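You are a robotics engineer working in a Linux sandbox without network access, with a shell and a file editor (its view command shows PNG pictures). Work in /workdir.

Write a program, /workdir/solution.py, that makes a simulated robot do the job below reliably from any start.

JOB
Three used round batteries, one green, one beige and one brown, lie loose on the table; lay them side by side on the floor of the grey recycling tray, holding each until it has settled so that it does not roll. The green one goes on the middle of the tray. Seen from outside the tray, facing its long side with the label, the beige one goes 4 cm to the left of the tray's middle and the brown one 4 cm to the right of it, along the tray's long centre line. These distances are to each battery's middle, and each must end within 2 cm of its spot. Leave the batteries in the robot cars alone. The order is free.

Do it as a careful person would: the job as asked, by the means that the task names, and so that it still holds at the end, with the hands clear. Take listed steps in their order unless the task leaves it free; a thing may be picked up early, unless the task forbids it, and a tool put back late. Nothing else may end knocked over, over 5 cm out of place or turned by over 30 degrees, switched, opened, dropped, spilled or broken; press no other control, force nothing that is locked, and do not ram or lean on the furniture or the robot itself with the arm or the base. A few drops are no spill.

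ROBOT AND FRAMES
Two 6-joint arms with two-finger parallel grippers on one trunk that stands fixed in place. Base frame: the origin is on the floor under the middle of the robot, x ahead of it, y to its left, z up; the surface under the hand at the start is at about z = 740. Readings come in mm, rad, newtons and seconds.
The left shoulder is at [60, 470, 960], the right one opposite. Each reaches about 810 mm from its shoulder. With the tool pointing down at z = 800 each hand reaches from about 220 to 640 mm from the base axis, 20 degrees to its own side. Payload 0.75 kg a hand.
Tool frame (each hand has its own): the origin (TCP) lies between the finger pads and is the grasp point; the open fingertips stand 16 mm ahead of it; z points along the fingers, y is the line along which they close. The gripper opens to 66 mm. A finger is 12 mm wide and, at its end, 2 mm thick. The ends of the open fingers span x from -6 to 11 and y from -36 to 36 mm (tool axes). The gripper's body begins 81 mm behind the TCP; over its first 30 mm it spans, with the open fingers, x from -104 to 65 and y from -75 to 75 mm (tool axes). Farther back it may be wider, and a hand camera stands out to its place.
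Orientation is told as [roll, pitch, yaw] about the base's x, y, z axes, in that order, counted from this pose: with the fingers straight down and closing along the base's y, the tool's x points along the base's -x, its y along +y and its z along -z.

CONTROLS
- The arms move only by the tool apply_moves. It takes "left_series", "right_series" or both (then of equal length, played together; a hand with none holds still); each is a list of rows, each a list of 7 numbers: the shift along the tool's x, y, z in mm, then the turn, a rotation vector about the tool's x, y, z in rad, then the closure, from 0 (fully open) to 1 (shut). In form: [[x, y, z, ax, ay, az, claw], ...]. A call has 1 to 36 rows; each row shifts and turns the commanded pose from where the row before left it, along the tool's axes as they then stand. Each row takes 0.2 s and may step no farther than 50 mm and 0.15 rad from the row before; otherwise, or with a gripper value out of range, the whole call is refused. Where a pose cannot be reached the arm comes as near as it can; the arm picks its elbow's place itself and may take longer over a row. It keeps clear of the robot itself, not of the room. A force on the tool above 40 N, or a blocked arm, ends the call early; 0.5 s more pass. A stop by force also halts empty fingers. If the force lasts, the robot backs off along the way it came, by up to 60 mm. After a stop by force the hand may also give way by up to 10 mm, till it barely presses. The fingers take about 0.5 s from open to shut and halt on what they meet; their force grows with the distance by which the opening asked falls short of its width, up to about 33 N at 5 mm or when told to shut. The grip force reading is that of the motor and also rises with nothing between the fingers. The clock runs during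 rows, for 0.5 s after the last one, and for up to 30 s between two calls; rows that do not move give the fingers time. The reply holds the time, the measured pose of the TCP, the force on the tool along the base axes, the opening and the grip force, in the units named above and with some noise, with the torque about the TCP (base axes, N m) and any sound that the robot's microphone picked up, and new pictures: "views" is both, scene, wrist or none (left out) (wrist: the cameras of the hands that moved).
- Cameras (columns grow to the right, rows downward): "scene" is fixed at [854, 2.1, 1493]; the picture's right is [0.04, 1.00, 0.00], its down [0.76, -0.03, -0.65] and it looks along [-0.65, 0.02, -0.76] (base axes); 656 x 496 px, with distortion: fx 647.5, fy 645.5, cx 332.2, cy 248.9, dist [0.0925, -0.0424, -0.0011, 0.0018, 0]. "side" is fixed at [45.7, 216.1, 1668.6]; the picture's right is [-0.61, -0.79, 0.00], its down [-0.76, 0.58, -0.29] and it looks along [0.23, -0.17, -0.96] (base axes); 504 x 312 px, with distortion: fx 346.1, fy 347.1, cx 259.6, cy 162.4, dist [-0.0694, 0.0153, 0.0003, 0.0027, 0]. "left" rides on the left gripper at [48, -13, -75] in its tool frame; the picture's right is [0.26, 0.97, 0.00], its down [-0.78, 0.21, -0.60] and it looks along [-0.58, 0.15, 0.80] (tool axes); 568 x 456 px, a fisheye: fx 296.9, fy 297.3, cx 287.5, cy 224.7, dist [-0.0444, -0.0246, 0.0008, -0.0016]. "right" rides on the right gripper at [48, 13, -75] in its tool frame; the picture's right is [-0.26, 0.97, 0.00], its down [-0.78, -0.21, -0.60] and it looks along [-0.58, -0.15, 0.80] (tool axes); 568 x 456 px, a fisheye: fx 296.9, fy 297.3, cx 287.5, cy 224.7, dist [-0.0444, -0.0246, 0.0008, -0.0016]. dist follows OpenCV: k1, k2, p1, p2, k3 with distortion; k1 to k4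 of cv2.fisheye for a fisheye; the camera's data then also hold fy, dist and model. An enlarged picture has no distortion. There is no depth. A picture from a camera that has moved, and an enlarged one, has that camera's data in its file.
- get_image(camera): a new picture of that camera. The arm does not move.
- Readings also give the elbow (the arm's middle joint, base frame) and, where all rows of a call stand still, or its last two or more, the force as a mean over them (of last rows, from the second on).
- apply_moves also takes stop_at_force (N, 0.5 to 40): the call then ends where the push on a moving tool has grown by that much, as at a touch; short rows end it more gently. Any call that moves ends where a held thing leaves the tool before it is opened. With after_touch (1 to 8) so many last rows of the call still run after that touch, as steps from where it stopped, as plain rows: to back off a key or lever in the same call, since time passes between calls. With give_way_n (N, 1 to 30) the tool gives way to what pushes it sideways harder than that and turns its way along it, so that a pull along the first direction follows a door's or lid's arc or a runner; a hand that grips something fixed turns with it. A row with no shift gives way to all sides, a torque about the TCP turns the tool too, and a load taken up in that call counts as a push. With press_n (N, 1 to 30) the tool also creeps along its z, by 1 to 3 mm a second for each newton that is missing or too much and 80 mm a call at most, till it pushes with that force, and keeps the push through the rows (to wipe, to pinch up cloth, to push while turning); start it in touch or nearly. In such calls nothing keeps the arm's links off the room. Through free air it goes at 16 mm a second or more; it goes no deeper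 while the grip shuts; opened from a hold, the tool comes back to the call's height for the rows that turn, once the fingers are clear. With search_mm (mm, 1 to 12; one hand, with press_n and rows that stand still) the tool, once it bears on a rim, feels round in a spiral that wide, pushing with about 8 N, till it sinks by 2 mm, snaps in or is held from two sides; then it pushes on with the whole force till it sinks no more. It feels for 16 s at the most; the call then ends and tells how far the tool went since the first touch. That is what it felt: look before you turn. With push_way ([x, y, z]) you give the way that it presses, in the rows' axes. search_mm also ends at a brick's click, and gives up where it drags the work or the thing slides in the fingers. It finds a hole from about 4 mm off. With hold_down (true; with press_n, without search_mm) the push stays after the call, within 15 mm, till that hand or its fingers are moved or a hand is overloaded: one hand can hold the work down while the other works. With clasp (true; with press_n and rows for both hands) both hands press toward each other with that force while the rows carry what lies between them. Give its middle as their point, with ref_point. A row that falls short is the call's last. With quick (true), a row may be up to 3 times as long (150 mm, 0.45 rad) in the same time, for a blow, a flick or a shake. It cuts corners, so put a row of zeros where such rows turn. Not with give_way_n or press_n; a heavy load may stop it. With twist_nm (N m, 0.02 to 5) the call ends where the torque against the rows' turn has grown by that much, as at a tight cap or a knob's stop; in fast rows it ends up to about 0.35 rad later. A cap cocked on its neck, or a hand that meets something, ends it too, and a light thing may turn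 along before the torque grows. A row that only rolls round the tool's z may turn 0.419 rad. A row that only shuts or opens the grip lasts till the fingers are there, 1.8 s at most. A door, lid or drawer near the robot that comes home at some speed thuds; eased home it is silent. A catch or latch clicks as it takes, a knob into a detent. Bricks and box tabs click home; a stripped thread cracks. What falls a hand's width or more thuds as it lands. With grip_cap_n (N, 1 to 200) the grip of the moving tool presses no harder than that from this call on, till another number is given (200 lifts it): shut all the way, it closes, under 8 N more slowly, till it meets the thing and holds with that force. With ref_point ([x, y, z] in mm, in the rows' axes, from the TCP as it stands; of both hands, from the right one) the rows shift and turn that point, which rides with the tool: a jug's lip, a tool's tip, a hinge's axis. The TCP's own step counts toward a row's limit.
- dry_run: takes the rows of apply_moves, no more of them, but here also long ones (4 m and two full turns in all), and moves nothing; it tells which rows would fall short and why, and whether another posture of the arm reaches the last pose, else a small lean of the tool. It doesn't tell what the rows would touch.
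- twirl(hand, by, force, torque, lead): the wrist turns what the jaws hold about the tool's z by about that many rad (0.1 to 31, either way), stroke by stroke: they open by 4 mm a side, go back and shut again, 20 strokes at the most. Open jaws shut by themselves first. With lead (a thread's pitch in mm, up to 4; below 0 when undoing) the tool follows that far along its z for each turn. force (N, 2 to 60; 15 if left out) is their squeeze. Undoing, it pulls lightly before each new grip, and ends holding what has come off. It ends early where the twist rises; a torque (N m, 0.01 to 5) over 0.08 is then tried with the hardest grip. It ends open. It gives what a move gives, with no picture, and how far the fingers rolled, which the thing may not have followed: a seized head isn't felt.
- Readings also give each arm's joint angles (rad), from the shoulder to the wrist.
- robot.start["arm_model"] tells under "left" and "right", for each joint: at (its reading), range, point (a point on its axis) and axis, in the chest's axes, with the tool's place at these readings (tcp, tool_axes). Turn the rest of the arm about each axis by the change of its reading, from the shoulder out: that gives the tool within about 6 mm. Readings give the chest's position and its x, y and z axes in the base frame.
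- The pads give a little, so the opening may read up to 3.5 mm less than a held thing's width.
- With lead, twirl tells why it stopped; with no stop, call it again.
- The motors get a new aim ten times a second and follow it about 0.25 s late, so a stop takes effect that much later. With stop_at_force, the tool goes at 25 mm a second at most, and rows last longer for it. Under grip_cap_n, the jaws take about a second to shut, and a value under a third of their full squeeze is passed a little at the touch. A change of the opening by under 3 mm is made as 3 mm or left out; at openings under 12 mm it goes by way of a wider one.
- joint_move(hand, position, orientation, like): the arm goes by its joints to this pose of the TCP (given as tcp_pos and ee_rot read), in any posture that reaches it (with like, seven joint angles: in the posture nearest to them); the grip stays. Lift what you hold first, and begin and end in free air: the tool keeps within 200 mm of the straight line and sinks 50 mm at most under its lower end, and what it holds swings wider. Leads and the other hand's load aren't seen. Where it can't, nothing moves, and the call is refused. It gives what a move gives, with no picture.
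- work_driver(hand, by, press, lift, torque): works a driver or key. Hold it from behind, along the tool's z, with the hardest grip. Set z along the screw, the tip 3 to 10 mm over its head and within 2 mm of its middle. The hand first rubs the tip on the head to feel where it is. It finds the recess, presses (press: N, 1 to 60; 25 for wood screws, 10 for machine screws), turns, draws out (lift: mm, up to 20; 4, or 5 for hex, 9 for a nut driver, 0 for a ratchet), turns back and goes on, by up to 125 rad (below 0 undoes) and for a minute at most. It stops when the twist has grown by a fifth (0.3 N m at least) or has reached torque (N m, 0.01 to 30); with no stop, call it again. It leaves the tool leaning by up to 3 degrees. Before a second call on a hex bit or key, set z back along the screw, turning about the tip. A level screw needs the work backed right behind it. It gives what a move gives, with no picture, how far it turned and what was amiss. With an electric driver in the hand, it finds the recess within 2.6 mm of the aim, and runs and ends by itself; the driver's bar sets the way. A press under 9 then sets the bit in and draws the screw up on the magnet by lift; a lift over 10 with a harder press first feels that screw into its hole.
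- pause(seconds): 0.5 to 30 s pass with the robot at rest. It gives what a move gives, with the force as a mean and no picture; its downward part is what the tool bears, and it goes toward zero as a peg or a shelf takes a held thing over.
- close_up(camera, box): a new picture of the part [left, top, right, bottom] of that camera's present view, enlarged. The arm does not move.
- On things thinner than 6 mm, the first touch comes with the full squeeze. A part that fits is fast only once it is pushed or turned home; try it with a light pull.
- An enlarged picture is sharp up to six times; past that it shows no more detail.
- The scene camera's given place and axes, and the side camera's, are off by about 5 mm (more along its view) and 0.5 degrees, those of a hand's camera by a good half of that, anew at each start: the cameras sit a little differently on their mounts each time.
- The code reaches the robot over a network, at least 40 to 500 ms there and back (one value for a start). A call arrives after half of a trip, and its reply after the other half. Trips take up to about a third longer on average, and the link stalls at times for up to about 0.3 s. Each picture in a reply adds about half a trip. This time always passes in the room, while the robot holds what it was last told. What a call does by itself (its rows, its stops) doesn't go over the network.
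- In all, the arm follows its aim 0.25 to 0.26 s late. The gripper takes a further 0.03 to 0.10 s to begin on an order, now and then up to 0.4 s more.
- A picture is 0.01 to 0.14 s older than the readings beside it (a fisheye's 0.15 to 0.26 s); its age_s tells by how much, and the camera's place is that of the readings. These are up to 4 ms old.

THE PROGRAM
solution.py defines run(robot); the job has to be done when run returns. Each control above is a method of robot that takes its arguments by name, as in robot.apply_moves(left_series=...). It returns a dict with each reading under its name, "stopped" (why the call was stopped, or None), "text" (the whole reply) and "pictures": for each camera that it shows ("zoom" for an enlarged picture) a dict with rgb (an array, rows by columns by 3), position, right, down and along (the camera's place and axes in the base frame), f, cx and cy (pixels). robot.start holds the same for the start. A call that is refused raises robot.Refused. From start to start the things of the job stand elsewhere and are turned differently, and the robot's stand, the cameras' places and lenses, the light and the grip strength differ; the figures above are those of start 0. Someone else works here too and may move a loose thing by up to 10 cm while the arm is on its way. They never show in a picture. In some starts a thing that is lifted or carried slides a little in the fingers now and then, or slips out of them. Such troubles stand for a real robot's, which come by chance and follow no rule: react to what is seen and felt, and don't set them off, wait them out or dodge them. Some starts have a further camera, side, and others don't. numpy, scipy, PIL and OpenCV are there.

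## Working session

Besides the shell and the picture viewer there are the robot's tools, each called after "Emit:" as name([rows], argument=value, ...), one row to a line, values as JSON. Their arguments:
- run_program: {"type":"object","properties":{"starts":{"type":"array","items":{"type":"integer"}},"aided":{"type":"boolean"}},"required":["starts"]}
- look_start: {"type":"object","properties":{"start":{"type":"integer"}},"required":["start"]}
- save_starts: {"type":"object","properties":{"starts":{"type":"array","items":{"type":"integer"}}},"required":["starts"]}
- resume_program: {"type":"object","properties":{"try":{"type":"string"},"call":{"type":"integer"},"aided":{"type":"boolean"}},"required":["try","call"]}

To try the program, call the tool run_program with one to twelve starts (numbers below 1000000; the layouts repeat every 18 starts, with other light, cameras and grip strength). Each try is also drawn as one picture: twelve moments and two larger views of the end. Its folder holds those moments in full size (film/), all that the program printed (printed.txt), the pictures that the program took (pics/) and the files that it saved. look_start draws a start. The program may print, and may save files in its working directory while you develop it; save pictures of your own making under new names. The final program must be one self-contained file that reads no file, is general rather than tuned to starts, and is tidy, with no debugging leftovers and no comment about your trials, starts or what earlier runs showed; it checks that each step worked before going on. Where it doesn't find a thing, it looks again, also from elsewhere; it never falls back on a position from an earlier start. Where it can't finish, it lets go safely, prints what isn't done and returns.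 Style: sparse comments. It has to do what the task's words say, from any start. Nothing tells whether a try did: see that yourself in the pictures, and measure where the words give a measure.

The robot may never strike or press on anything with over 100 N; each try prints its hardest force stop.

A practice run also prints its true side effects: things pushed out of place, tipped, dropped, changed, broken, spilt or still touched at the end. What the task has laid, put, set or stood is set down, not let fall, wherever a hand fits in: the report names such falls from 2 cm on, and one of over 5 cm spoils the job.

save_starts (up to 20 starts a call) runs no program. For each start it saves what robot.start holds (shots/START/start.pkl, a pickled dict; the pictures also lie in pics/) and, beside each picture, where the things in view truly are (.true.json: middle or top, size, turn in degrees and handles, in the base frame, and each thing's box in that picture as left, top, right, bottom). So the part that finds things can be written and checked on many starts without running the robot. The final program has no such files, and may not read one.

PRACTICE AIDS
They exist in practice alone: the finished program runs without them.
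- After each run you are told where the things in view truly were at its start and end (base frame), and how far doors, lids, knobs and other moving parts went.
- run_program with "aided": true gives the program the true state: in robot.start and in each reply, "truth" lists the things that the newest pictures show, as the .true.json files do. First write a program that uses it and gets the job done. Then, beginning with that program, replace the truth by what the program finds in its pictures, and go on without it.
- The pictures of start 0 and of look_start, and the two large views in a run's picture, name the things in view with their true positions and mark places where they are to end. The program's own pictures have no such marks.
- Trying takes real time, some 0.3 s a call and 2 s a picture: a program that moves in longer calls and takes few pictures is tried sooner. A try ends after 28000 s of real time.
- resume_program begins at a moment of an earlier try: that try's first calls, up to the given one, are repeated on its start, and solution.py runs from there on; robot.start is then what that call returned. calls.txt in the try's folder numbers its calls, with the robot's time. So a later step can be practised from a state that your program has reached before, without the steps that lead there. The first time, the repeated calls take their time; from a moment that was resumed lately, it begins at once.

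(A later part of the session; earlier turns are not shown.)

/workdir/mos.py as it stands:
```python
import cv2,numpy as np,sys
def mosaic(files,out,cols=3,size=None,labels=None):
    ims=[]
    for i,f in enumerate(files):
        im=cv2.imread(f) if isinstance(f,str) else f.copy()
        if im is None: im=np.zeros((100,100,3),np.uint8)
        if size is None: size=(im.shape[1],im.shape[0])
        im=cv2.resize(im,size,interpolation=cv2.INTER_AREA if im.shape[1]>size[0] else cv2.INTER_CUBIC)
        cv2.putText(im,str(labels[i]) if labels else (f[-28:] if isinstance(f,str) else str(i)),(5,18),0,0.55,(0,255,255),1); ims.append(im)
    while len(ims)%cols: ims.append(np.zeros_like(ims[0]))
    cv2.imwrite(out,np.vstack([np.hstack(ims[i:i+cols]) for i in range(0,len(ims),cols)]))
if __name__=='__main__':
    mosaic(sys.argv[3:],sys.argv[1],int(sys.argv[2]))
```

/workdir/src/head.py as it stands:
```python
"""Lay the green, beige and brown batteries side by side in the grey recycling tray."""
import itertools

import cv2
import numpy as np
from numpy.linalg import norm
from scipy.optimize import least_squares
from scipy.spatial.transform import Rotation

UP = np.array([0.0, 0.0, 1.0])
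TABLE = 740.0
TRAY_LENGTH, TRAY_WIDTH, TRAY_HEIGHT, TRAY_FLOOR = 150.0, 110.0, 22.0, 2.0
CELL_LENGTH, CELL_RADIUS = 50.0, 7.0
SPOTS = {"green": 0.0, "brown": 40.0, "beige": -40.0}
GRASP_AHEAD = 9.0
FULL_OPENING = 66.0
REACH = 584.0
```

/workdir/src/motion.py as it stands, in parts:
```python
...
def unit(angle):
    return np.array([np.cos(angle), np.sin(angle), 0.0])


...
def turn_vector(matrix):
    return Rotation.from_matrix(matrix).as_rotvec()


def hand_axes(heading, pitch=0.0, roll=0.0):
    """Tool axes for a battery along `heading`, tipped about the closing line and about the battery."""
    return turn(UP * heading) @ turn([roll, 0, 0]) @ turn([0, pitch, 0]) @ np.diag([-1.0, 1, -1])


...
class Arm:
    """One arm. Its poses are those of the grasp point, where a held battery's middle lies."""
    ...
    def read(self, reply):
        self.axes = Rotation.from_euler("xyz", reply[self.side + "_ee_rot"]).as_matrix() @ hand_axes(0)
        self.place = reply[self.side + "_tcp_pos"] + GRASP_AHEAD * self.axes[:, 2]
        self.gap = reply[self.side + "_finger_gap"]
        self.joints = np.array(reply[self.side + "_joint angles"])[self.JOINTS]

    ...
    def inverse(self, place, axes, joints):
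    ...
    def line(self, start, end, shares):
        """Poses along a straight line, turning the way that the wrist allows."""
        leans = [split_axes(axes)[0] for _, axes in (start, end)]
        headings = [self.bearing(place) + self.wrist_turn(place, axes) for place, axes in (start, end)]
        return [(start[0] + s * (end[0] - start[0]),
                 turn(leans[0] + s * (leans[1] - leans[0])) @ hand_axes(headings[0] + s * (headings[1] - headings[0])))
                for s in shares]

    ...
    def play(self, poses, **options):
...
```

Emit:
run_program(starts=[0], aided=true)

```text
start 0: the program ran to its end; ended at 200 s after 153 calls; force stops 0; side effects: none; picture: runs/003_start0/film.png
truly, at the start (base frame, mm): rechargeable battery middle [395.0, -143.0, 747.0], turned -90.0 degrees; grey recycling tray floor top [369.0, 47.0, 742.0], turned 64.0 degrees; alkaline battery middle [301.0, 274.0, 747.0], turned -90.0 degrees; alkaline battery middle [513.0, -189.0, 747.0], turned -90.0 degrees; grey recycling tray middle [369.0, 47.0, 751.0], turned 64.0 degrees; pliers middle [577.0, 137.0, 748.0], turned -98.0 degrees; marker pen middle [580.0, 317.0, 749.0], turned -70.0 degrees; empty tape core middle [585.0, -98.0, 749.0], turned -90.0 degrees; tester plunger middle [625.0, -166.0, 759.0], slid to -0.0 (shut 0.0, open 8.0); battery tester middle [625.0, -208.0, 753.0], turned -90.0 degrees; insulating tape middle [640.0, -33.0, 749.0], turned -90.0 degrees; cross screwdriver middle [575.0, 487.0, 755.0], turned -78.0 degrees
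truly, at the end (base frame, mm): rechargeable battery middle [388.0, 75.0, 751.0], turned 155.0 degrees; grey recycling tray floor top [377.0, 40.0, 742.0], turned 68.0 degrees; alkaline battery middle [346.0, 5.0, 751.0], turned -25.0 degrees; alkaline battery middle [486.0, -29.0, 747.0], turned 134.0 degrees; cross screwdriver middle [575.0, 487.0, 755.0], turned -78.0 degrees; kitchen scale tare button middle [374.0, 685.0, 759.0], slid to -0.0 (shut 0.0, open 2.0); sponge middle [485.0, -640.0, 756.0]; marker pen middle [580.0, 317.0, 749.0], turned -70.0 degrees; blue battery tray middle [605.0, -450.0, 751.0], turned -90.0 degrees; kitchen scale middle [460.0, 740.0, 749.0], turned -90.0 degrees; sprung charger contact middle [599.0, -687.0, 760.0], slid to -0.0 (shut 0.0, open 3.0); pliers middle [577.0, 137.0, 748.0], turned -98.0 degrees; battery tester middle [625.0, -208.0, 753.0], turned -90.0 degrees; grey recycling tray middle [377.0, 40.0, 751.0], turned 68.0 degrees; tester plunger middle [625.0, -166.0, 759.0], slid to -0.0 (shut 0.0, open 8.0); charger lid middle [624.0, -705.0, 772.0], turned to -0.0 degrees (shut 0.0, open 105.0)
truly, parts that move: tester plunger slides from 0 (shut) to 8 (open) mm: -0 at the start, -0 to -0 on the way, -0 at the end; kitchen scale tare button slides from 0 (shut) to 2 (open) mm: -0 at the start, -0 to -0 on the way, -0 at the end; charger lid turns from 0 (shut) to 105 (open) degrees: -0 at the start, -0 to -0 on the way, -0 at the end; sprung charger contact slides from 0 (shut) to 3 (open) mm: -0 at the start, -0 to -0 on the way, -0 at the end; test wheel turns from 0 (shut) to 360 (open) degrees: -0 at the start, -0 to -0 on the way, -0 at the end; drive wheel turns from 0 (shut) to 360 (open) degrees: -0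 at the start, -0 to -0 on the way, -0 at the end
'alkaline battery', 'centre': [301.0, 274.0, 747.0], 'size': [50.0, 14.0, 14.0], 'yaw': -90.0, 'tilt': 0, 'foot_top_z': [740.0, 754.0]}
lift       left at [302.5 272.5 794.4] err [ 1.6 -0.6  2.7] rot [-0.2 -0.4 -0.7] gap 12.8 lag [ -0.3 -22.7  -6.9  -6.3  -3.   -0.9] [ 5.  11.3  2.8  0.7  3.8  6.1]
   truth {'name': 'alkaline battery', 'centre': [300.0, 273.0, 795.0], 'size': [50.0, 14.0, 14.0], 'yaw': -89.0, 'tilt': 37, 'foot_top_z': [784.0, 805.0]}
over       left at [350.   11.9 788.7] err [-1.5  0.8 -3.3] rot [ 0.4 -0.  -0.2] gap 12.8 lag [ -0.3 -22.7  -8.8  -6.3  -3.   -0.9] [3.1 8.6 2.8 0.7 4.6 5.1]
   truth {'name': 'alkaline battery', 'centre': [341.0, 7.0, 786.0], 'size': [50.0, 14.0, 14.0], 'yaw': -25.0, 'tilt': 33, 'foot_top_z': [776.0, 796.0]}
pre        left at [352.   11.  758.8] err [ 0.5  0.  -0.2] rot [ 0.3 -0.  -0.2] gap 12.8 lag [ -0.3 -22.7  -8.8  -6.3  -8.1  -0.9] [3.1 5.7 2.8 0.7 4.6 5.1]
   truth {'name': 'alkaline battery', 'centre': [343.0, 7.0, 756.0], 'size': [50.0, 14.0, 14.0], 'yaw': -25.0, 'tilt': 33, 'foot_top_z': [746.0, 766.0]}
touch1     left at [354.2   8.2 753.9] err [ 2.7 -2.8  7.4] rot [-0.4 -0.7 -0.3] gap 12.8 lag [ -0.3 -22.7  -8.8  -6.3  -8.1  -0.9] [3.1 5.7 2.8 0.7 4.6 5.1]
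relax      left at [354.3   8.1 753.9] err [0. 0. 0.] rot [0. 0. 0.] gap 12.8 lag [ -0.3 -22.7  -8.8  -6.3  -8.1  -0.9] [3.1 5.7 2.8 0.7 4.6 5.1]
   truth {'name': 'alkaline battery', 'centre': [345.0, 4.0, 752.0], 'size': [50.0, 14.0, 14.0], 'yaw': -25.0, 'tilt': 32, 'foot_top_z': [741.0, 762.0]}
open       left at [354.6   8.  753.8] err [ 0.3 -0.1 -0.1] rot [-0.1 -0.2 -0.1] gap 25.8 lag [ -0.3 -22.7  -8.8  -6.3  -8.1  -0.9] [3.1 5.7 2.8 0.7 4.6 5.1]
   truth {'name': 'alkaline battery', 'centre': [346.0, 5.0, 751.0], 'size': [50.0, 14.0, 14.0], 'yaw': -25.0, 'tilt': 40, 'foot_top_z': [741.0, 761.0]}
up6        left at [354.9   8.5 756.8] err [ 0.3  0.5 -3. ] rot [0.3 0.2 0. ] gap 25.8 lag [ -0.3 -22.7  -4.1  -6.3  -8.1  -0.9] [3.1 5.7 2.8 0.7 1.8 5.1]
up30       left at [354.6   9.9 777.5] err [-0.1  1.9 -6.3] rot [0.7 0.2 0. ] gap 25.8 lag [ -0.3 -28.7  -4.1  -6.3  -8.1  -0.9] [ 3.1  5.7  2.8  0.7 -0.1  5.1]
   truth {'name': 'alkaline battery', 'centre': [346.0, 5.0, 751.0], 'size': [50.0, 14.0, 14.0], 'yaw': -25.0, 'tilt': 40, 'foot_top_z': [741.0, 761.0]} miss [-5.5 -6.   2. ]
park       left at [333.4 428.9 935.6] err [ 3.4 -1.1  5.6] rot [-1.  -1.4  0. ] gap 65.8 lag [  2.1 -28.5  -3.6  -6.3  -8.1   4.1] [ 3.1  5.7  5.8 -5.3  5.1  5.1]
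```

```bash
cd /workdir; cat > short.sh <<'E'
sed -E "s/'name': '[a-z ]+', //; s/'size': \[[^]]*\], //; s/ lag .*//; s/'//g" $1/printed.txt | cut -c1-${2:-170}
E
sh short.sh runs/003_start0 | head -64
```

```text
park       left at [331.3 428.5 932.5] err [ 1.3 -1.5  2.5] rot [-0.7 -0.6  0.3] gap 66.0
park       right at [ 329.  -428.1  934. ] err [-1.   1.9  4. ] rot [ 1.1 -0.7  0.1] gap 66.0
1 [256.7 101.8 809. ] {stopped: None, text: every row is in reach, every row is in reach: , truth: [{centre: [395.0, -143.0, 747.0], yaw: -90.0, tilt: 0, foot_top_z: [740
label      left at [255.5 102.6 807.5] err [-1.2  0.8 -1.5] rot [ 0.3 -0.3  0.1] gap 66.0
park       left at [328.1 428.1 933.4] err [-1.9 -1.9  3.4] rot [-1.2 -0.6 -0. ] gap 66.0
-1 [481.3  -7.8 809. ] {stopped: None, text: right hand would fall short: row 19, 20 (row 19: joint 2 at its end (1 is at the shoulder); short by 5.0 mm and 0.017 rad; no
== green right 2.4244228278869095 [ 0. -0.  0.] [ 5.4 -2.6  0. ]
hover      right at [ 394.1 -144.8  811.9] err [-0.9 -1.8 -0.1] rot [-0.2  0.2 -0.2] gap 36.0
low        right at [ 395.2 -142.6  770.4] err [ 0.2  0.4 -1.6] rot [0. 0. 0.] gap 36.0
pre        right at [ 395.1 -142.9  755.5] err [0.1 0.1 0.5] rot [0.  0.  0.2] gap 36.0
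touch1     right at [ 394.5 -143.8  747.3] err [-0.5 -0.8  4.8] rot [-0.3  0.2  0.3] gap 35.1
relax      right at [ 394.3 -143.8  747.4] err [0. 0. 0.] rot [0. 0. 0.] gap 35.4
shut       right at [ 394.4 -143.7  747.5] err [0.1 0.1 0.1] rot [-0.   0.1  0.1] gap 12.9
   truth {centre: [395.0, -143.0, 747.0], yaw: -90.0, tilt: 2, foot_top_z: [740.0, 755.0]}
lift       right at [ 396.2 -142.6  794.5] err [1.9 1.1 2. ] rot [ 0.  -0.2  0.1] gap 12.9
   truth {centre: [397.0, -141.0, 794.0], yaw: -91.0, tilt: 1, foot_top_z: [787.0, 801.0]}
over       right at [369.8  45.9 788.9] err [ 0.8 -1.1 -3.1] rot [-0.5 -0.3  0.2] gap 12.9
   truth {centre: [373.0, 43.0, 788.0], yaw: 153.0, tilt: 7, foot_top_z: [780.0, 796.0]}
pre        right at [370.6  47.9 761.4] err [1.6 0.9 2.4] rot [-0.2 -0.4  0.2] gap 12.9
   truth {centre: [374.0, 45.0, 760.0], yaw: 153.0, tilt: 7, foot_top_z: [752.0, 769.0]}
touch1     right at [371.7  48.2 752.8] err [2.7 1.2 6.3] rot [-0.  -0.4  0.1] gap 12.9
relax      right at [373.9  50.2 758.3] err [0. 0. 0.] rot [0. 0. 0.] gap 12.9
   truth {centre: [377.0, 47.0, 757.0], yaw: 153.0, tilt: 8, foot_top_z: [749.0, 766.0]}
open       right at [374.3  50.  758.3] err [ 0.4 -0.2  0. ] rot [-0.  -0.1 -0. ] gap 25.9
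   truth {centre: [379.0, 50.0, 751.0], yaw: 154.0, tilt: 23, foot_top_z: [742.0, 760.0]}
up6        right at [375.2  49.  759.5] err [ 0.9 -1.  -4.8] rot [-0.4 -0.4  0.1] gap 25.9
up30       right at [374.9  47.9 781.4] err [ 0.6 -2.  -6.9] rot [-0.7 -0.2  0.2] gap 25.9
   truth {centre: [379.0, 50.0, 751.0], yaw: 154.0, tilt: 23, foot_top_z: [742.0, 760.0]} miss [10.  3.  2.]
park       right at [ 329.2 -429.2  933.5] err [-0.8  0.8  3.5] rot [ 0.8 -0.8 -0.2] gap 65.8
== relay brown [359. -40. 747.] 0.3500290162131378
hover      right at [ 511.8 -189.7  813.4] err [-1.2 -0.7  1.4] rot [-0.1 -0.3 -0.3] gap 35.9
low        right at [ 450.6 -116.6  772.9] err [2.6 1.4 0.9] rot [ 0.3 -0.4  0.1] gap 35.9
pre        right at [ 449.3 -116.6  756.2] err [1.3 1.4 1.2] rot [ 0.4 -0.5  0.1] gap 35.9
touch1     right at [ 447.3 -118.   747.2] err [-0.7 -0.   4.7] rot [-0.2 -0.   0.1] gap 35.2
relax      right at [ 446.8 -118.2  747.4] err [0. 0. 0.] rot [0. 0. 0.] gap 35.9
shut       right at [ 446.8 -118.1  747.4] err [0.  0.1 0. ] rot [0. 0. 0.] gap 0.0
   truth {centre: [485.0, -30.0, 747.0], yaw: 134.0, tilt: 133, foot_top_z: [737.0, 757.0]}
lift       right at [ 445.3 -118.9  790.1] err [-1.5 -0.8 -2.3] rot [-0.5  0.3  0.3] gap 0.0
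   truth {centre: [486.0, -29.0, 747.0], yaw: 134.0, tilt: 144, foot_top_z: [737.0, 757.0]}
over       right at [360.6 -39.9 791.2] err [1.6 0.1 1.2] rot [ 0.1 -0.4 -0.2] gap 0.0
   truth {centre: [379.0, 50.0, 751.0], yaw: 154.0, tilt: 23, foot_top_z: [742.0, 760.0]}
pre        right at [359.7 -40.5 757.3] err [ 0.7 -0.5  0.3] rot [-0.2 -0.2  0.1] gap 0.0
   truth {centre: [379.0, 50.0, 751.0], yaw: 154.0, tilt: 23, foot_top_z: [742.0, 760.0]}
touch1     right at [359.4 -40.1 750.1] err [ 0.4 -0.1  5.6] rot [-0.2 -0.2  0.1] gap 0.0
relax      right at [360.4 -40.2 750. ] err [0. 0. 0.] rot [0. 0. 0.] gap 0.0
   truth {centre: [379.0, 52.0, 751.0], yaw: 154.0, tilt: 23, foot_top_z: [742.0, 760.0]}
open       right at [360.7 -40.4 749.4] err [ 0.3 -0.2 -0.6] rot [ 0.  -0.3 -0.1] gap 25.9
   truth {centre: [382.0, 51.0, 751.0], yaw: 156.0, tilt: 6, foot_top_z: [743.0, 759.0]}
up6        right at [361.9 -39.  756.2] err [1.2 1.5 0.8] rot [-0.1 -0.3  0.2] gap 25.9
up30       right at [359.6 -42.  776. ] err [-1.1 -1.6 -3.4] rot [-0.5  0.1  0.1] gap 25.9
   truth {centre: [382.0, 51.0, 751.0], yaw: 156.0, tilt: 5, foot_top_z: [744.0, 759.0]} miss [23. 91.  4.]
park       right at [ 331.1 -429.1  935.4] err [1.1 0.9 5.4] rot [ 0.9 -1.5  0.2] gap 66.0
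== brown left 0.10492658616845404 [ 0. -0.  0.] [ 0. -0.  0.]
hover      left at [383.9  50.7 816.7] err [ 1.9 -0.3  0.7] rot [ 0.1 -0.2 -0.2] gap 36.0
low        left at [382.2  51.6 777.2] err [0.2 0.6 1.2] rot [-0.1 -0.2 -0.1] gap 36.0
pre        left at [380.9  52.6 756.8] err [-1.1  1.6 -2.2] rot [ 0.5  0.2 -0.2] gap 36.0
touch1     left at [383.   49.9 753.7] err [ 1.  -1.1  4.7] rot [-0.2 -0.2 -0.2] gap 36.1
relax      left at [383.1  50.  753.6] err [0. 0. 0.] rot [0. 0. 0.] gap 36.0
shut       left at [383.5  50.  753.6] err [0.3 0.  0. ] rot [ 0.1 -0.2  0.1] gap 12.8
   truth {centre: [382.0, 43.0, 751.0], yaw: 157.0, tilt: 33, foot_top_z: [741.0, 761.0]}
lift       left at [383.1  52.3 791.1] err [-0.4  2.3 -7.5] rot [ 0.7  0.3 -0.2] gap 12.8
   truth {centre: [381.0, 45.0, 788.0], yaw: 157.0, tilt: 30, foot_top_z: [775.0, 800.0]}
over       left at [385.7  82.9 790.3] err [-0.8 -0.  -1.7] rot [ 0.2  0.1 -0. ] gap 12.8
   truth {centre: [384.0, 75.0, 787.0], yaw: 155.0, tilt: 30, foot_top_z: [775.0, 799.0]}
```

View /workdir/runs/003_start0/film.png

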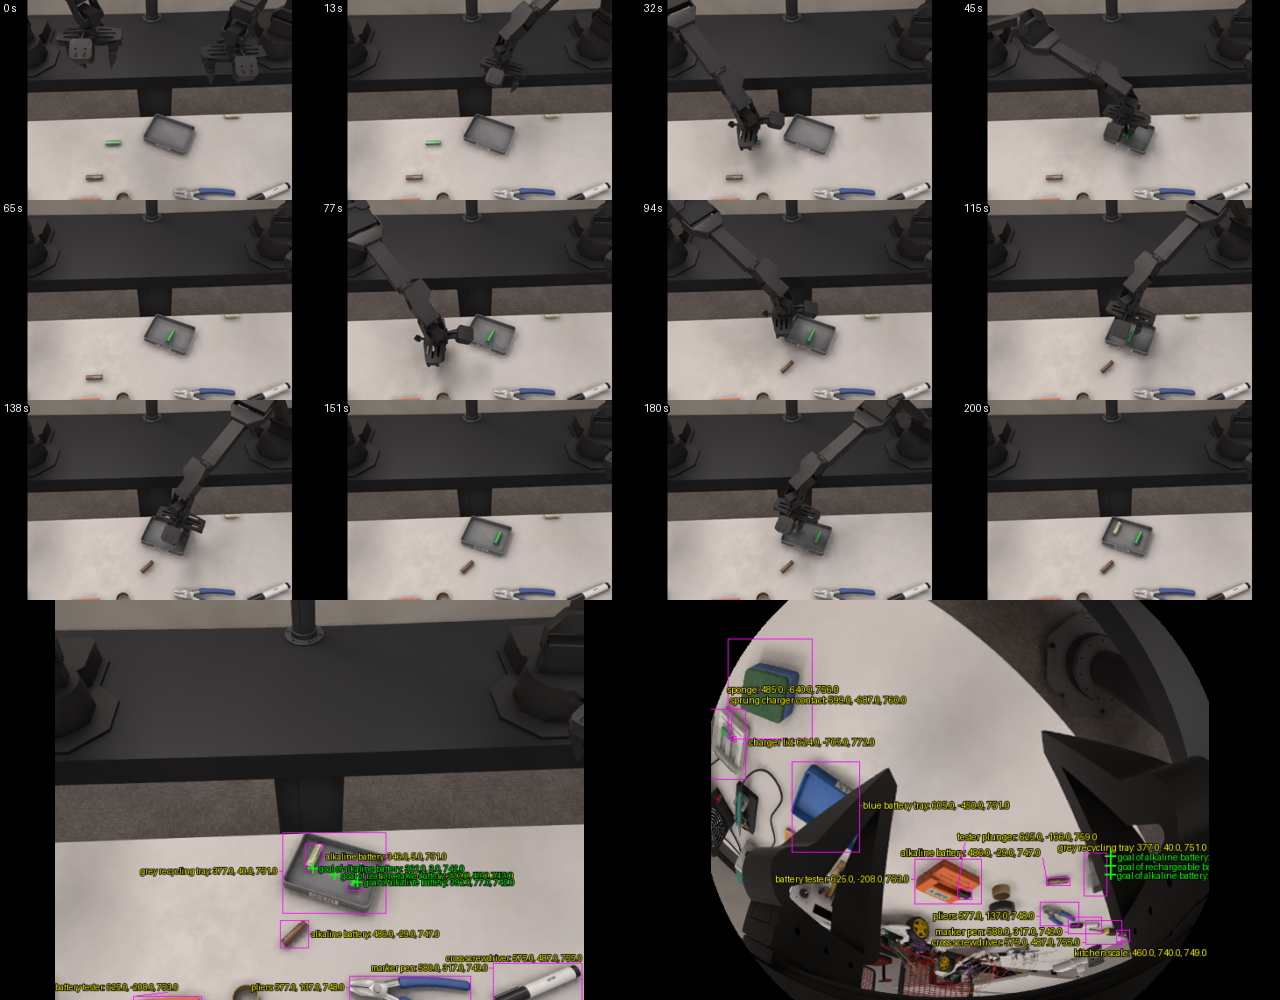

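```bash
cd /workdir; grep -E "^(park|hover|low|over|pre|lift|up30|label) " runs/003_start0/printed.txt | sed -E 's/err .*lag/lag/' | head -24; python3 - <<'E'
import pickle,cv2,numpy as np
from mos import mosaic
L=pickle.load(open('runs/003_start0/log.pkl','rb'))
ims=[];lab=[]
for tag,cam,p,T,A in L:
    if tag in('hover brown','low brown','bottom brown') and cam=='right':
        print(tag,[(t['centre'],t['yaw'],t['tilt']) for t in T if t['name']=='alkaline battery'])
    if (tag in('hover brown','low brown','bottom brown') and cam=='right') or tag in('label1','over green','in green'):
        ims.append(p['rgb'][...,::-1].copy());lab.append(tag)
mosaic(ims,'/tmp/a.png',3,labels=lab)
E
```

```text
park       left at [331.3 428.5 932.5] lag [ -1.  -23.8  -5.   -1.   -4.2  -2. ] [ 3.   9.  10.2  1.   2.   4. ]
park       right at [ 329.  -428.1  934. ] lag [  0.6 -28.   -5.   -6.   -5.8   2. ] [ 3.   9.   6.6 -5.   2.   4. ]
label      left at [255.5 102.6 807.5] lag [ -1.2 -23.8  -8.2  -1.   -4.2  -3. ] [-0.2  8.6 10.2  6.7  4.6 -2. ]
park       left at [328.1 428.1 933.4] lag [ -1.2 -20.5  -9.1  -1.   -4.2  -3. ] [-0.2  8.6 10.2  0.7  1.8 -2. ]
hover      right at [ 394.1 -144.8  811.9] lag [  0.6 -28.   -7.9  -6.5  -5.8   1.6] [ 4.  10.4  6.6 -5.   0.5  4. ]
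low        right at [ 395.2 -142.6  770.4] lag [  0.6 -28.   -7.9  -6.5  -4.3   1.6] [ 4.   7.8  7.7 -5.   0.5  4. ]
pre        right at [ 395.1 -142.9  755.5] lag [  0.6 -28.   -7.9  -6.5  -5.1   1.6] [ 4.   8.3  7.7 -5.   0.5  4. ]
lift       right at [ 396.2 -142.6  794.5] lag [  0.6 -28.5  -2.1  -6.5  -5.1   1.6] [ 4.   8.3  7.7 -5.  -3.6  4. ]
over       right at [369.8  45.9 788.9] lag [  0.6 -28.5  -0.3  -6.5  -5.3   1.6] [ 3.3  4.4  7.7 -5.  -4.3  4.3]
pre        right at [370.6  47.9 761.4] lag [  0.6 -28.5  -0.3  -6.5 -11.3   1.6] [ 3.3  1.8  7.7 -5.  -4.3  4.3]
up30       right at [374.9  47.9 781.4] lag [  0.6 -34.5   0.6  -6.5 -11.3   1.6] [ 3.3  1.8  7.7 -5.  -3.3  4.3]
park       right at [ 329.2 -429.2  933.5] lag [  2.3 -24.8  -4.8 -12.5 -11.3   3.3] [ 3.3  1.8  4.3 -5.   4.4  4.3]
hover      right at [ 511.8 -189.7  813.4] lag [  1.3 -24.8 -10.8  -9.7 -11.3  -1.6] [ 2.3  7.5  4.3 -5.   8.5  4.3]
low        right at [ 450.6 -116.6  772.9] lag [  1.3 -24.8 -10.8  -9.7  -9.4  -1.6] [ 2.8  6.3  8.8 -5.   8.5  5.2]
pre        right at [ 449.3 -116.6  756.2] lag [  1.3 -24.8 -10.8  -9.7  -3.4  -1.6] [ 2.8  8.6  6.8 -5.   8.5  5.2]
lift       right at [ 445.3 -118.9  790.1] lag [  1.3 -28.2 -10.8  -9.7  -3.4  -1.6] [ 2.8  8.6  6.8 -5.   4.1  5.2]
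over       right at [360.6 -39.9 791.2] lag [  1.3 -28.2 -10.8  -9.7  -3.4  -1.6] [ 3.1  8.6  6.8 -5.   6.3  1.9]
pre        right at [359.7 -40.5 757.3] lag [  1.3 -28.2 -10.8  -9.7  -4.5  -1.6] [ 3.1  8.7  6.8 -5.   6.3  1.9]
up30       right at [359.6 -42.  776. ] lag [  1.3 -31.5  -4.8  -9.7  -4.5  -1.6] [ 3.1  8.7  6.8 -5.   2.2  1.9]
park       right at [ 331.1 -429.1  935.4] lag [  2.1 -29.9   1.2 -12.   -4.8   0.9] [  3.1   8.7   4.4 -11.    1.7   1.9]
hover      left at [383.9  50.7 816.7] lag [ -1.2 -20.5  -3.7  -0.3  -4.2  -3. ] [ 0.7  6.6 10.2  0.7 -1.1  0.1]
low        left at [382.2  51.6 777.2] lag [ -1.2 -20.5  -3.7  -0.3  -2.1  -3. ] [ 0.7 10.   6.2  0.7 -1.1  0.1]
pre        left at [380.9  52.6 756.8] lag [ -1.2 -20.5  -3.7  -0.3  -4.8  -3. ] [ 0.7  7.7  6.2  0.7 -1.1  0.1]
lift       left at [383.1  52.3 791.1] lag [ -1.2 -26.5  -3.6  -0.3  -4.8  -3. ] [ 0.7  7.7  6.2  0.7 -0.4  0.1]
hover brown [([301.0, 274.0, 747.0], -90.0, 0), ([448.0, -118.0, 747.0], 163.0, 168)]
low brown [([301.0, 274.0, 747.0], -90.0, 0), ([441.0, -112.0, 747.0], 163.0, 175)]
bottom brown [([301.0, 274.0, 747.0], -90.0, 0), ([441.0, -110.0, 747.0], 162.0, 180)]
```

View /tmp/a.png

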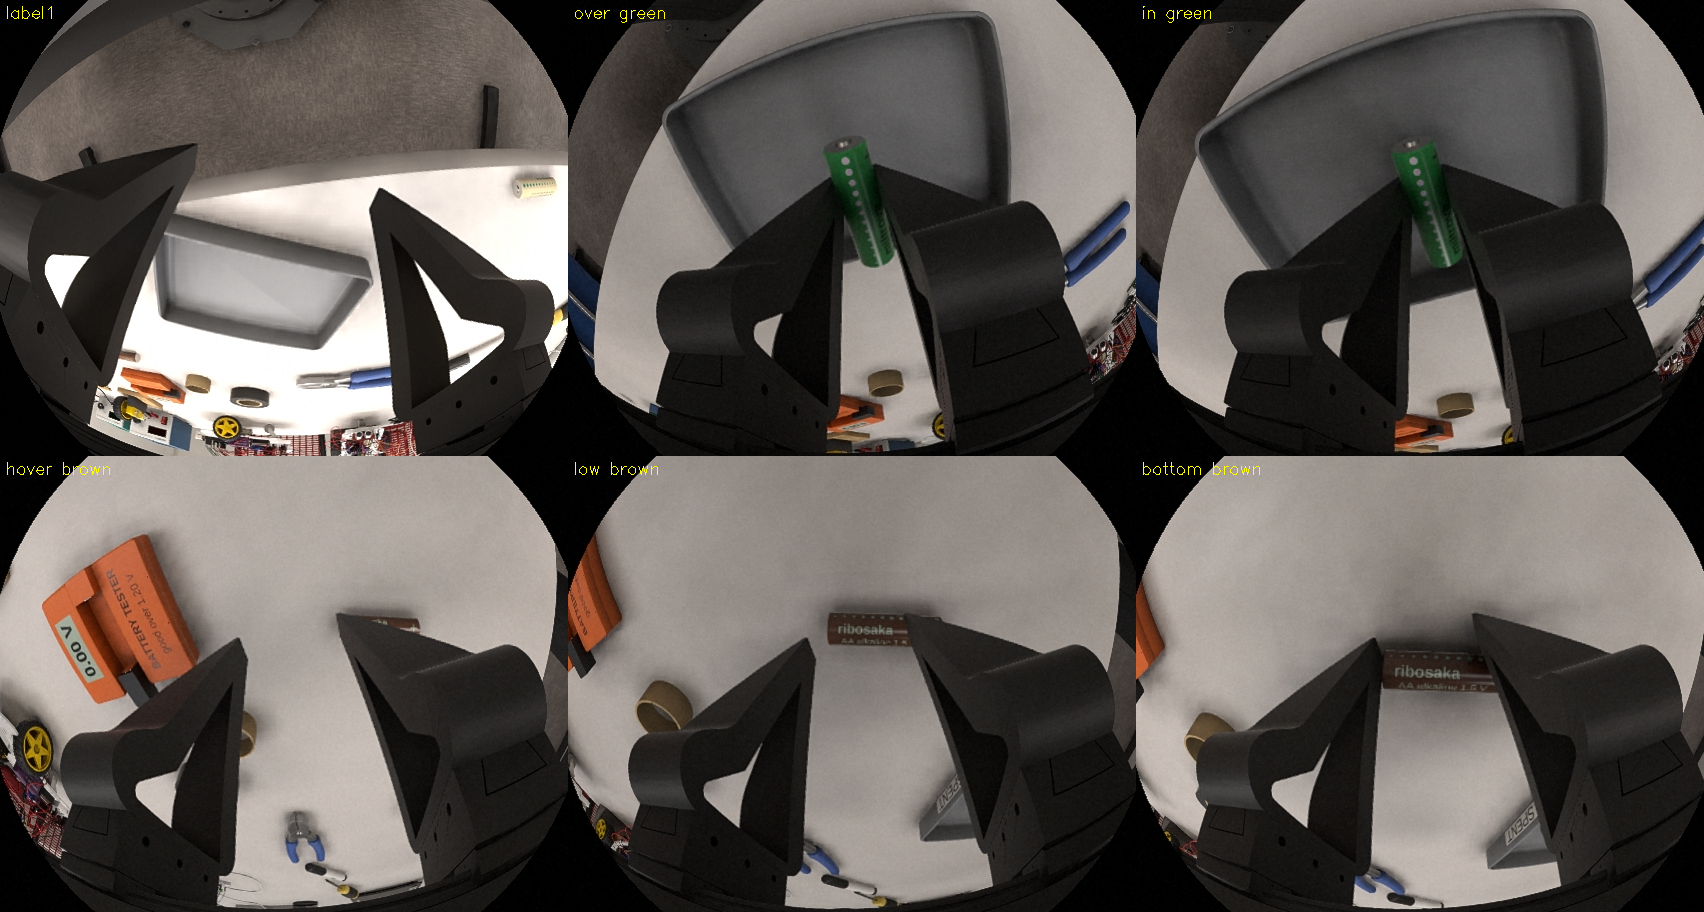

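```bash
cd /workdir; cat > src/exp2.py <<'E'
import pickle
np.set_printoptions(precision=1,suppress=True,linewidth=200)
def run(robot):
    out=[]
    arms={s:Arm(robot,s) for s in('left','right')}
    for a in arms.values():
        p=np.array([330,a.sign*430,930.]);R=hand_axes(-a.sign*1.0)
        r=robot.joint_move(hand=a.side,position=[float(v) for v in p-GRASP_AHEAD*R[:,2]],orientation=[0,0,-a.sign*1.0]); a.read(r); a.command=a.aim=(p,R)
        print(r['t'],r['stopped'],a.place-p,np.degrees(turn_vector(a.axes@R.T)),a.joints,r[a.side+'_force'])
    def raw(a,p,R,tag):
        n=int(norm(p-a.command[0])/25)+2
        q0=a.joints
        a.play(a.line(a.command,(p,R),np.r_[np.arange(1,n+1)/n,1,1]))
        q=a.inverse(a.place,a.axes,a.joints);d=a.inverse(p,R,q)-q
        print(a.side[0],tag.ljust(8),'lag',1000*d,'dir',np.sign(a.joints-q0)*(abs(a.joints-q0)>.01))
    for a in arms.values():
        for D in(330,480,575):
            b=-a.sign*1.0;R=hand_axes(b);p=a.shoulder*[1,1,0]+D*unit(b)+830*UP
            raw(a,p,R,'go%d'%D);raw(a,p-35*UP,R,'down');raw(a,p+20*UP,R,'up');raw(a,p-30*unit(b),R,'in');raw(a,p,R,'out')
            if D==480:
                raw(a,p+30*unit(b+1.57),hand_axes(b+.2,0,.1),'+');raw(a,p,R,'-')
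        raw(a,np.array([330,a.sign*430,930.]),R,'park')
E
cat src/head.py src/motion.py src/exp2.py > solution.py
```

```text
(no output)
```

Emit:
run_program(starts=[0,9])

```text
start 0: the program ran to its end; ended at 77 s after 38 calls; force stops 0; side effects: none; picture: runs/004_start0/film.png
truly, at the start (base frame, mm): rechargeable battery middle [395.0, -143.0, 747.0], turned -90.0 degrees; grey recycling tray floor top [369.0, 47.0, 742.0], turned 64.0 degrees; alkaline battery middle [301.0, 274.0, 747.0], turned -90.0 degrees; alkaline battery middle [513.0, -189.0, 747.0], turned -90.0 degrees; grey recycling tray middle [369.0, 47.0, 751.0], turned 64.0 degrees; pliers middle [577.0, 137.0, 748.0], turned -98.0 degrees; marker pen middle [580.0, 317.0, 749.0], turned -70.0 degrees; empty tape core middle [585.0, -98.0, 749.0], turned -90.0 degrees; tester plunger middle [625.0, -166.0, 759.0], slid to -0.0 (shut 0.0, open 8.0); battery tester middle [625.0, -208.0, 753.0], turned -90.0 degrees; insulating tape middle [640.0, -33.0, 749.0], turned -90.0 degrees; cross screwdriver middle [575.0, 487.0, 755.0], turned -78.0 degrees
truly, at the end (base frame, mm): rechargeable battery middle [395.0, -143.0, 747.0], turned -90.0 degrees; grey recycling tray floor top [369.0, 47.0, 742.0], turned 64.0 degrees; alkaline battery middle [301.0, 274.0, 747.0], turned -90.0 degrees; alkaline battery middle [513.0, -189.0, 747.0], turned -90.0 degrees; kitchen scale tare button middle [374.0, 685.0, 759.0], slid to -0.0 (shut 0.0, open 2.0); cross screwdriver middle [575.0, 487.0, 755.0], turned -78.0 degrees; sponge middle [485.0, -640.0, 756.0]; blue battery tray middle [605.0, -450.0, 751.0], turned -90.0 degrees; marker pen middle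 [580.0, 317.0, 749.0], turned -70.0 degrees; kitchen scale middle [460.0, 740.0, 749.0], turned -90.0 degrees; sprung charger contact middle [599.0, -687.0, 760.0], slid to -0.0 (shut 0.0, open 3.0); battery tester middle [625.0, -208.0, 753.0], turned -90.0 degrees; pliers middle [577.0, 137.0, 748.0], turned -98.0 degrees; grey recycling tray middle [369.0, 47.0, 751.0], turned 64.0 degrees; tester plunger middle [625.0, -166.0, 759.0], slid to -0.0 (shut 0.0, open 8.0); charger lid middle [624.0, -705.0, 772.0], turned to -0.0 degrees (shut 0.0, open 105.0)
truly, parts that move: tester plunger slides from 0 (shut) to 8 (open) mm: -0 at the start, -0 to -0 on the way, -0 at the end; kitchen scale tare button slides from 0 (shut) to 2 (open) mm: -0 at the start, -0 to -0 on the way, -0 at the end; sprung charger contact slides from 0 (shut) to 3 (open) mm: -0 at the start, -0 to -0 on the way, -0 at the end; charger lid turns from 0 (shut) to 105 (open) degrees: -0 at the start, -0 to -0 on the way, -0 at the end
.7] dir [ 0.  1. -1. -0.  1.  0.]
l down     lag [-2.9 -3.7 -3.7  2.3  0.4 -2.2] dir [ 0.  1.  1.  0. -1. -0.]
l up       lag [ -0.7 -38.5 -21.8   2.2   8.4  -1.7] dir [-0. -1. -1.  0.  1.  0.]
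l in       lag [  0.  -37.5  -2.1   2.4  -2.3   0.7] dir [ 0. -1.  1.  0. -1. -0.]
l out      lag [ -0.3  -4.2 -12.1   2.3   0.3  -1.3] dir [ 0.  1. -1.  0.  1.  0.]
l +        lag [ -1.3  -5.5 -12.9  -4.3   2.1   3.5] dir [-1.  1. -1. -1.  1.  1.]
l -        lag [  2.8 -18.9   0.2   2.2  -4.2  -3.2] dir [ 1. -0.  0.  1. -1. -1.]
l go575    lag [  0.2  -3.6 -23.5   1.    8.1  -1.9] dir [ 0.  1. -1.  0.  1. -0.]
l down     lag [ -0.9  -2.4 -11.1   2.    1.5  -1.4] dir [ 0.  1.  1.  0. -1. -0.]
l up       lag [  0.8 -49.6 -17.5   1.9   4.1  -1.4] dir [-0. -0. -1.  0.  1.  0.]
l in       lag [  0.5 -48.9   4.8   2.1  -7.9  -0.1] dir [ 0. -1.  1.  0. -1. -0.]
l out      lag [ -0.5  -4.6 -18.5   2.    4.1  -2.8] dir [ 0.  1. -1.  0.  1.  0.]
l park     lag [  2.8 -19.3  -2.8   3.9   1.7   1. ] dir [-1. -1.  1. -0. -1. -1.]
r go330    lag [  4.9   4.4 -17.4   2.8  -3.    0.9] dir [ 1.  1. -1.  0. -1.  1.]
r down     lag [ 2.1  1.1  1.8  3.1 -2.8 -1.3] dir [ 0.  1.  0.  0. -1.  0.]
r up       lag [  0.6 -29.  -12.6   2.5   2.6  -3. ] dir [ 0. -1. -1. -0.  1.  0.]
r in       lag [ -0.6 -28.7   4.2   2.7  -3.5  -4.5] dir [ 0. -1.  1.  0. -1.  0.]
r out      lag [  0.7  -0.5 -14.1   2.7   5.6  -3.2] dir [ 0.  1. -1.  0.  1.  0.]
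r go480    lag [  0.6  -6.  -17.3   3.4   8.3  -2. ] dir [ 0.  1. -1.  0.  1.  0.]
r down     lag [-0.5 -3.5 -2.8  4.7  1.3 -5.1] dir [ 0.  1.  0.  0. -1.  0.]
r up       lag [  0.3 -36.4 -23.5   4.2   7.9  -5.5] dir [ 0. -1. -1.  0.  1.  0.]
r in       lag [ -0.1 -37.1  -1.7   4.6  -1.2  -4.5] dir [ 0. -1.  1.  0. -1.  0.]
r out      lag [ -0.2  -0.3 -22.3   4.5   6.6  -3.3] dir [ 0.  1. -1.  0.  1.  0.]
r +        lag [  2.8  -2.9 -16.8   4.4   2.7  -5. ] dir [ 1.  1. -1.  1.  1. -1.]
r -        lag [ -3.5 -18.    3.8   0.1  -4.8   3.4] dir [-1.  0.  0. -1. -1.  1.]
r go575    lag [ -2.   -0.7 -26.5   0.   10.2   2. ] dir [-0.  1. -1.  0.  1.  0.]
r down     lag [-2.  -8.8  4.3  0.  -4.5  2. ] dir [ 0.  1.  0.  0. -1.  0.]
r up       lag [ -1.2 -45.5 -18.8   0.2   5.3   2.8] dir [ 0. -1. -1.  0.  1.  0.]
r in       lag [ -1.1 -48.5  -1.9   0.1   1.4   2.8] dir [ 0. -1.  1.  0. -1. -0.]
r out      lag [ -1.   -1.3 -24.6   2.    8.9   0.7] dir [-0.  1. -1. -0.  1.  0.]
r park     lag [  1.  -21.7  -0.7   3.    4.1   1.7] dir [-1. -1.  1. -0. -1. -1.]

start 9: the program ran to its end; ended at 78 s after 38 calls; force stops 0; side effects: none; picture: runs/004_start9/film.png
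truly, at the start (base frame, mm): rechargeable battery middle [439.0, -106.0, 747.0], turned -90.0 degrees; grey recycling tray floor top [349.0, 135.0, 742.0], turned 104.0 degrees; alkaline battery middle [286.0, 272.0, 747.0], turned -90.0 degrees; alkaline battery middle [361.0, -154.0, 747.0], turned -90.0 degrees; charger lid middle [574.0, -655.0, 772.0], turned to -0.0 degrees (shut 0.0, open 105.0); sponge middle [435.0, -590.0, 756.0]; long socket rail switch middle [596.0, -790.0, 784.0], turned to 12.0 degrees (shut -12.0, open 12.0); battery charger middle [570.0, -655.0, 754.0], turned -90.0 degrees; grey recycling tray middle [349.0, 135.0, 751.0], turned 104.0 degrees; charger cord middle [664.0, -733.0, 793.0]; charger plug middle [672.0, -790.0, 791.0], turned -90.0 degrees; pliers middle [475.0, 130.0, 748.0], turned -98.0 degrees; marker pen middle [478.0, 310.0, 749.0], turned -70.0 degrees; soldering iron middle [730.0, -590.0, 776.0], turned 0.0 degrees; fan plug middle [764.0, -790.0, 791.0], turned -90.0 degrees; iron cord middle [683.0, -525.0, 748.0]
truly, at the end (base frame, mm): rechargeable battery middle [439.0, -106.0, 747.0], turned -90.0 degrees; grey recycling tray floor top [349.0, 135.0, 742.0], turned 104.0 degrees; alkaline battery middle [286.0, 272.0, 747.0], turned -90.0 degrees; alkaline battery middle [361.0, -154.0, 747.0], turned -90.0 degrees; cross screwdriver middle [473.0, 480.0, 755.0], turned -78.0 degrees; sponge middle [435.0, -590.0, 756.0]; marker pen middle [478.0, 310.0, 749.0], turned -70.0 degrees; blue battery tray middle [555.0, -400.0, 751.0], turned -90.0 degrees; battery tester middle [523.0, -215.0, 753.0], turned -90.0 degrees; sprung charger contact middle [549.0, -637.0, 760.0], slid to -0.0 (shut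 0.0, open 3.0); grey recycling tray middle [349.0, 135.0, 751.0], turned 104.0 degrees; kitchen scale tare button middle [324.0, 735.0, 759.0], slid to -0.0 (shut 0.0, open 2.0); tester plunger middle [523.0, -173.0, 759.0], slid to -0.0 (shut 0.0, open 8.0); charger lid middle [574.0, -655.0, 772.0], turned to -0.0 degrees (shut 0.0, open 105.0); pliers middle [475.0, 130.0, 748.0], turned -98.0 degrees; battery charger middle [570.0, -655.0, 754.0], turned -90.0 degrees
truly, parts that move: charger lid turns from 0 (shut) to 105 (open) degrees: -0 at the start, -0 to -0 on the way, -0 at the end; long socket rail switch turns from -12 (shut) to 12 (open) degrees: 12 at the start, 12 to 12 on the way, 12 at the end; kitchen scale tare button slides from 0 (shut) to 2 (open) mm: -0 at the start, -0 to -0 on the way, -0 at the end; tester plunger slides from 0 (shut) to 8 (open) mm: -0 at the start, -0 to -0 on the way, -0 at the end; drive wheel turns from 0 (shut) to 360 (open) degrees: -0 at the start, -0 to -0 on the way, -0 at the end; sprung charger contact slides from 0 (shut) to 3 (open) mm: -0 at the start, -0 to -0 on the way, -0 at the end
.6] dir [-0.  1. -1.  0.  1. -0.]
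l down     lag [ 3.1 -3.7  1.1  0.1 -7.4  5. ] dir [ 0.  1.  1.  0. -1.  0.]
l up       lag [  0.6 -46.1  -8.3   0.2  -2.6   2.5] dir [ 0. -1. -1.  0.  1.  0.]
l in       lag [ -0.2 -41.3   0.6   0.   -6.2   0.8] dir [ 0. -1.  1.  0. -1.  0.]
l out      lag [  0.4  -2.9 -13.3   0.    4.2   2.3] dir [ 0.  1. -1.  0.  1.  0.]
l +        lag [ -0.   -3.4 -15.   -2.9   7.4   5.7] dir [-1.  1. -1. -1.  1.  1.]
l -        lag [  1.7 -20.    0.3   2.1  -1.3  -8.2] dir [ 1.  0.  0.  1. -1. -1.]
l go575    lag [  1.3  -3.  -14.5   2.   -0.4  -3. ] dir [ 0.  1. -1.  0.  1. -0.]
l down     lag [ 1.6 -2.2 -4.   2.  -4.8 -1.8] dir [ 0.  1.  1.  0. -1.  0.]
l up       lag [  0.8 -57.5   0.1   1.9  -5.6  -2.4] dir [ 0.  0. -1.  0.  1.  0.]
l in       lag [  0.5 -48.9  -4.9   2.9  -2.2  -4.3] dir [ 0. -1.  1. -0. -1.  0.]
l out      lag [  0.7  -4.2 -17.2   2.    4.5  -2.6] dir [ 0.  1. -1.  0.  1. -0.]
l park     lag [  0.2 -30.2   5.5  -2.   -1.6   0.9] dir [-1. -1.  1.  0. -1. -1.]
r go330    lag [  2.4   2.6 -16.1   0.1  -5.5   2.3] dir [ 1.  1. -1. -0. -1.  1.]
r down     lag [ 2.3  3.4 -0.1  0.  -8.3  2.2] dir [ 0.  1.  0.  0. -1.  0.]
r up       lag [  1.4 -27.3 -13.4   0.1  -1.2   1.3] dir [ 0. -1. -1. -0.  1.  0.]
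r in       lag [  2.4 -27.9   3.4   0.2  -6.5   4.3] dir [-0. -1.  1.  0. -1. -0.]
r out      lag [  1.1   1.2 -13.3   0.    2.2   3.1] dir [ 0.  1. -1.  0.  1.  0.]
r go480    lag [ -1.4  -5.5 -14.1   0.    1.5   0.6] dir [ 0.  1. -1.  0.  1.  0.]
r down     lag [-1.2 -6.   4.3  0.  -7.3  0.8] dir [ 0.  1.  0.  0. -1.  0.]
r up       lag [ -0.3 -42.1 -15.8  -0.    3.9  -0.3] dir [-0. -1. -1.  0.  1. -0.]
r in       lag [  0.2 -41.9   2.9   0.   -6.    0.2] dir [ 0. -1.  1.  0. -1.  0.]
r out      lag [ -0.2  -1.7 -17.   -0.    0.8  -0.2] dir [ 0.  1. -1.  0.  1.  0.]
r +        lag [  2.6  -5.1 -16.3   6.5   9.1  -7.6] dir [ 1.  1. -1.  1.  1. -1.]
r -        lag [ -3.9 -20.7  -4.7  -2.3   1.3   0.2] dir [-1.  0.  0. -1. -1.  1.]
r go575    lag [ -0.3   2.9 -30.1  -2.1  11.2  -1. ] dir [-0.  1. -1.  0.  1.  0.]
r down     lag [ -0.7  -1.2 -13.1  -1.    5.3  -1.5] dir [ 0.  1.  1.  0. -1.  0.]
r up       lag [  0.1 -44.9 -17.2  -2.1   8.1  -1.6] dir [ 0. -1. -1.  0.  1.  0.]
r in       lag [  1.3 -46.1  -1.6  -2.1  -0.3  -0.1] dir [ 0. -1.  1.  0. -1.  0.]
r out      lag [  0.7  -5.5 -16.8  -2.1   6.3  -1. ] dir [ 0.  1. -1.  0.  1.  0.]
r park     lag [  4.1 -21.7  -1.4  -0.1   4.6   6. ] dir [-1. -1.  1. -0. -1. -1.]
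```

Emit:
save_starts(starts=[18,19,20,21,22,23,24,25,26,27,28,29,30,31,32,33,34,35,36,37])

```text
shots/18: start.pkl, pics/000_scene.true.json, pics/000_right.true.json, pics/000_left.true.json, pics/000_side.true.json
shots/19: start.pkl, pics/000_scene.true.json, pics/000_right.true.json, pics/000_left.true.json, pics/000_side.true.json
shots/20: start.pkl, pics/000_scene.true.json, pics/000_right.true.json, pics/000_left.true.json, pics/000_side.true.json
shots/21: start.pkl, pics/000_scene.true.json, pics/000_right.true.json, pics/000_left.true.json, pics/000_side.true.json
shots/22: start.pkl, pics/000_scene.true.json, pics/000_right.true.json, pics/000_left.true.json, pics/000_side.true.json
shots/23: start.pkl, pics/000_scene.true.json, pics/000_right.true.json, pics/000_left.true.json, pics/000_side.true.json
shots/24: start.pkl, pics/000_scene.true.json, pics/000_right.true.json, pics/000_left.true.json, pics/000_side.true.json
shots/25: start.pkl, pics/000_scene.true.json, pics/000_right.true.json, pics/000_left.true.json, pics/000_side.true.json
shots/26: start.pkl, pics/000_scene.true.json, pics/000_right.true.json, pics/000_left.true.json, pics/000_side.true.json
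shots/27: start.pkl, pics/000_scene.true.json, pics/000_right.true.json, pics/000_left.true.json, pics/000_side.true.json
shots/28: start.pkl, pics/000_scene.true.json, pics/000_right.true.json, pics/000_left.true.json, pics/000_side.true.json
shots/29: start.pkl, pics/000_scene.true.json, pics/000_right.true.json, pics/000_left.true.json, pics/000_side.true.json
shots/30: start.pkl, pics/000_scene.true.json, pics/000_right.true.json, pics/000_left.true.json, pics/000_side.true.json
shots/31: start.pkl, pics/000_scene.true.json, pics/000_right.true.json, pics/000_left.true.json, pics/000_side.true.json
shots/32: start.pkl, pics/000_scene.true.json, pics/000_right.true.json, pics/000_left.true.json, pics/000_side.true.json
shots/33: start.pkl, pics/000_scene.true.json, pics/000_right.true.json, pics/000_left.true.json, pics/000_side.true.json
shots/34: start.pkl, pics/000_scene.true.json, pics/000_right.true.json, pics/000_left.true.json, pics/000_side.true.json
shots/35: start.pkl, pics/000_scene.true.json, pics/000_right.true.json, pics/000_left.true.json, pics/000_side.true.json
shots/36: start.pkl, pics/000_scene.true.json, pics/000_right.true.json, pics/000_left.true.json, pics/000_side.true.json
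shots/37: start.pkl, pics/000_scene.true.json, pics/000_right.true.json, pics/000_left.true.json, pics/000_side.true.json
```

Emit:
save_starts(starts=[38,39,40,41,42,43,44,45,46,47,48,49,50,51,52,53,54,55,56,57])

```text
shots/38: start.pkl, pics/000_scene.true.json, pics/000_right.true.json, pics/000_left.true.json, pics/000_side.true.json
shots/39: start.pkl, pics/000_scene.true.json, pics/000_right.true.json, pics/000_left.true.json, pics/000_side.true.json
shots/40: start.pkl, pics/000_scene.true.json, pics/000_right.true.json, pics/000_left.true.json, pics/000_side.true.json
shots/41: start.pkl, pics/000_scene.true.json, pics/000_right.true.json, pics/000_left.true.json, pics/000_side.true.json
shots/42: start.pkl, pics/000_scene.true.json, pics/000_right.true.json, pics/000_left.true.json, pics/000_side.true.json
shots/43: start.pkl, pics/000_scene.true.json, pics/000_right.true.json, pics/000_left.true.json, pics/000_side.true.json
shots/44: start.pkl, pics/000_scene.true.json, pics/000_right.true.json, pics/000_left.true.json, pics/000_side.true.json
shots/45: start.pkl, pics/000_scene.true.json, pics/000_right.true.json, pics/000_left.true.json, pics/000_side.true.json
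shots/46: start.pkl, pics/000_scene.true.json, pics/000_right.true.json, pics/000_left.true.json, pics/000_side.true.json
shots/47: start.pkl, pics/000_scene.true.json, pics/000_right.true.json, pics/000_left.true.json, pics/000_side.true.json
shots/48: start.pkl, pics/000_scene.true.json, pics/000_right.true.json, pics/000_left.true.json, pics/000_side.true.json
shots/49: start.pkl, pics/000_scene.true.json, pics/000_right.true.json, pics/000_left.true.json, pics/000_side.true.json
shots/50: start.pkl, pics/000_scene.true.json, pics/000_right.true.json, pics/000_left.true.json, pics/000_side.true.json
shots/51: start.pkl, pics/000_scene.true.json, pics/000_right.true.json, pics/000_left.true.json, pics/000_side.true.json
shots/52: start.pkl, pics/000_scene.true.json, pics/000_right.true.json, pics/000_left.true.json, pics/000_side.true.json
shots/53: start.pkl, pics/000_scene.true.json, pics/000_right.true.json, pics/000_left.true.json, pics/000_side.true.json
shots/54: start.pkl, pics/000_scene.true.json, pics/000_right.true.json, pics/000_left.true.json, pics/000_side.true.json
shots/55: start.pkl, pics/000_scene.true.json, pics/000_right.true.json, pics/000_left.true.json, pics/000_side.true.json
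shots/56: start.pkl, pics/000_scene.true.json, pics/000_right.true.json, pics/000_left.true.json, pics/000_side.true.json
shots/57: start.pkl, pics/000_scene.true.json, pics/000_right.true.json, pics/000_left.true.json, pics/000_side.true.json
```

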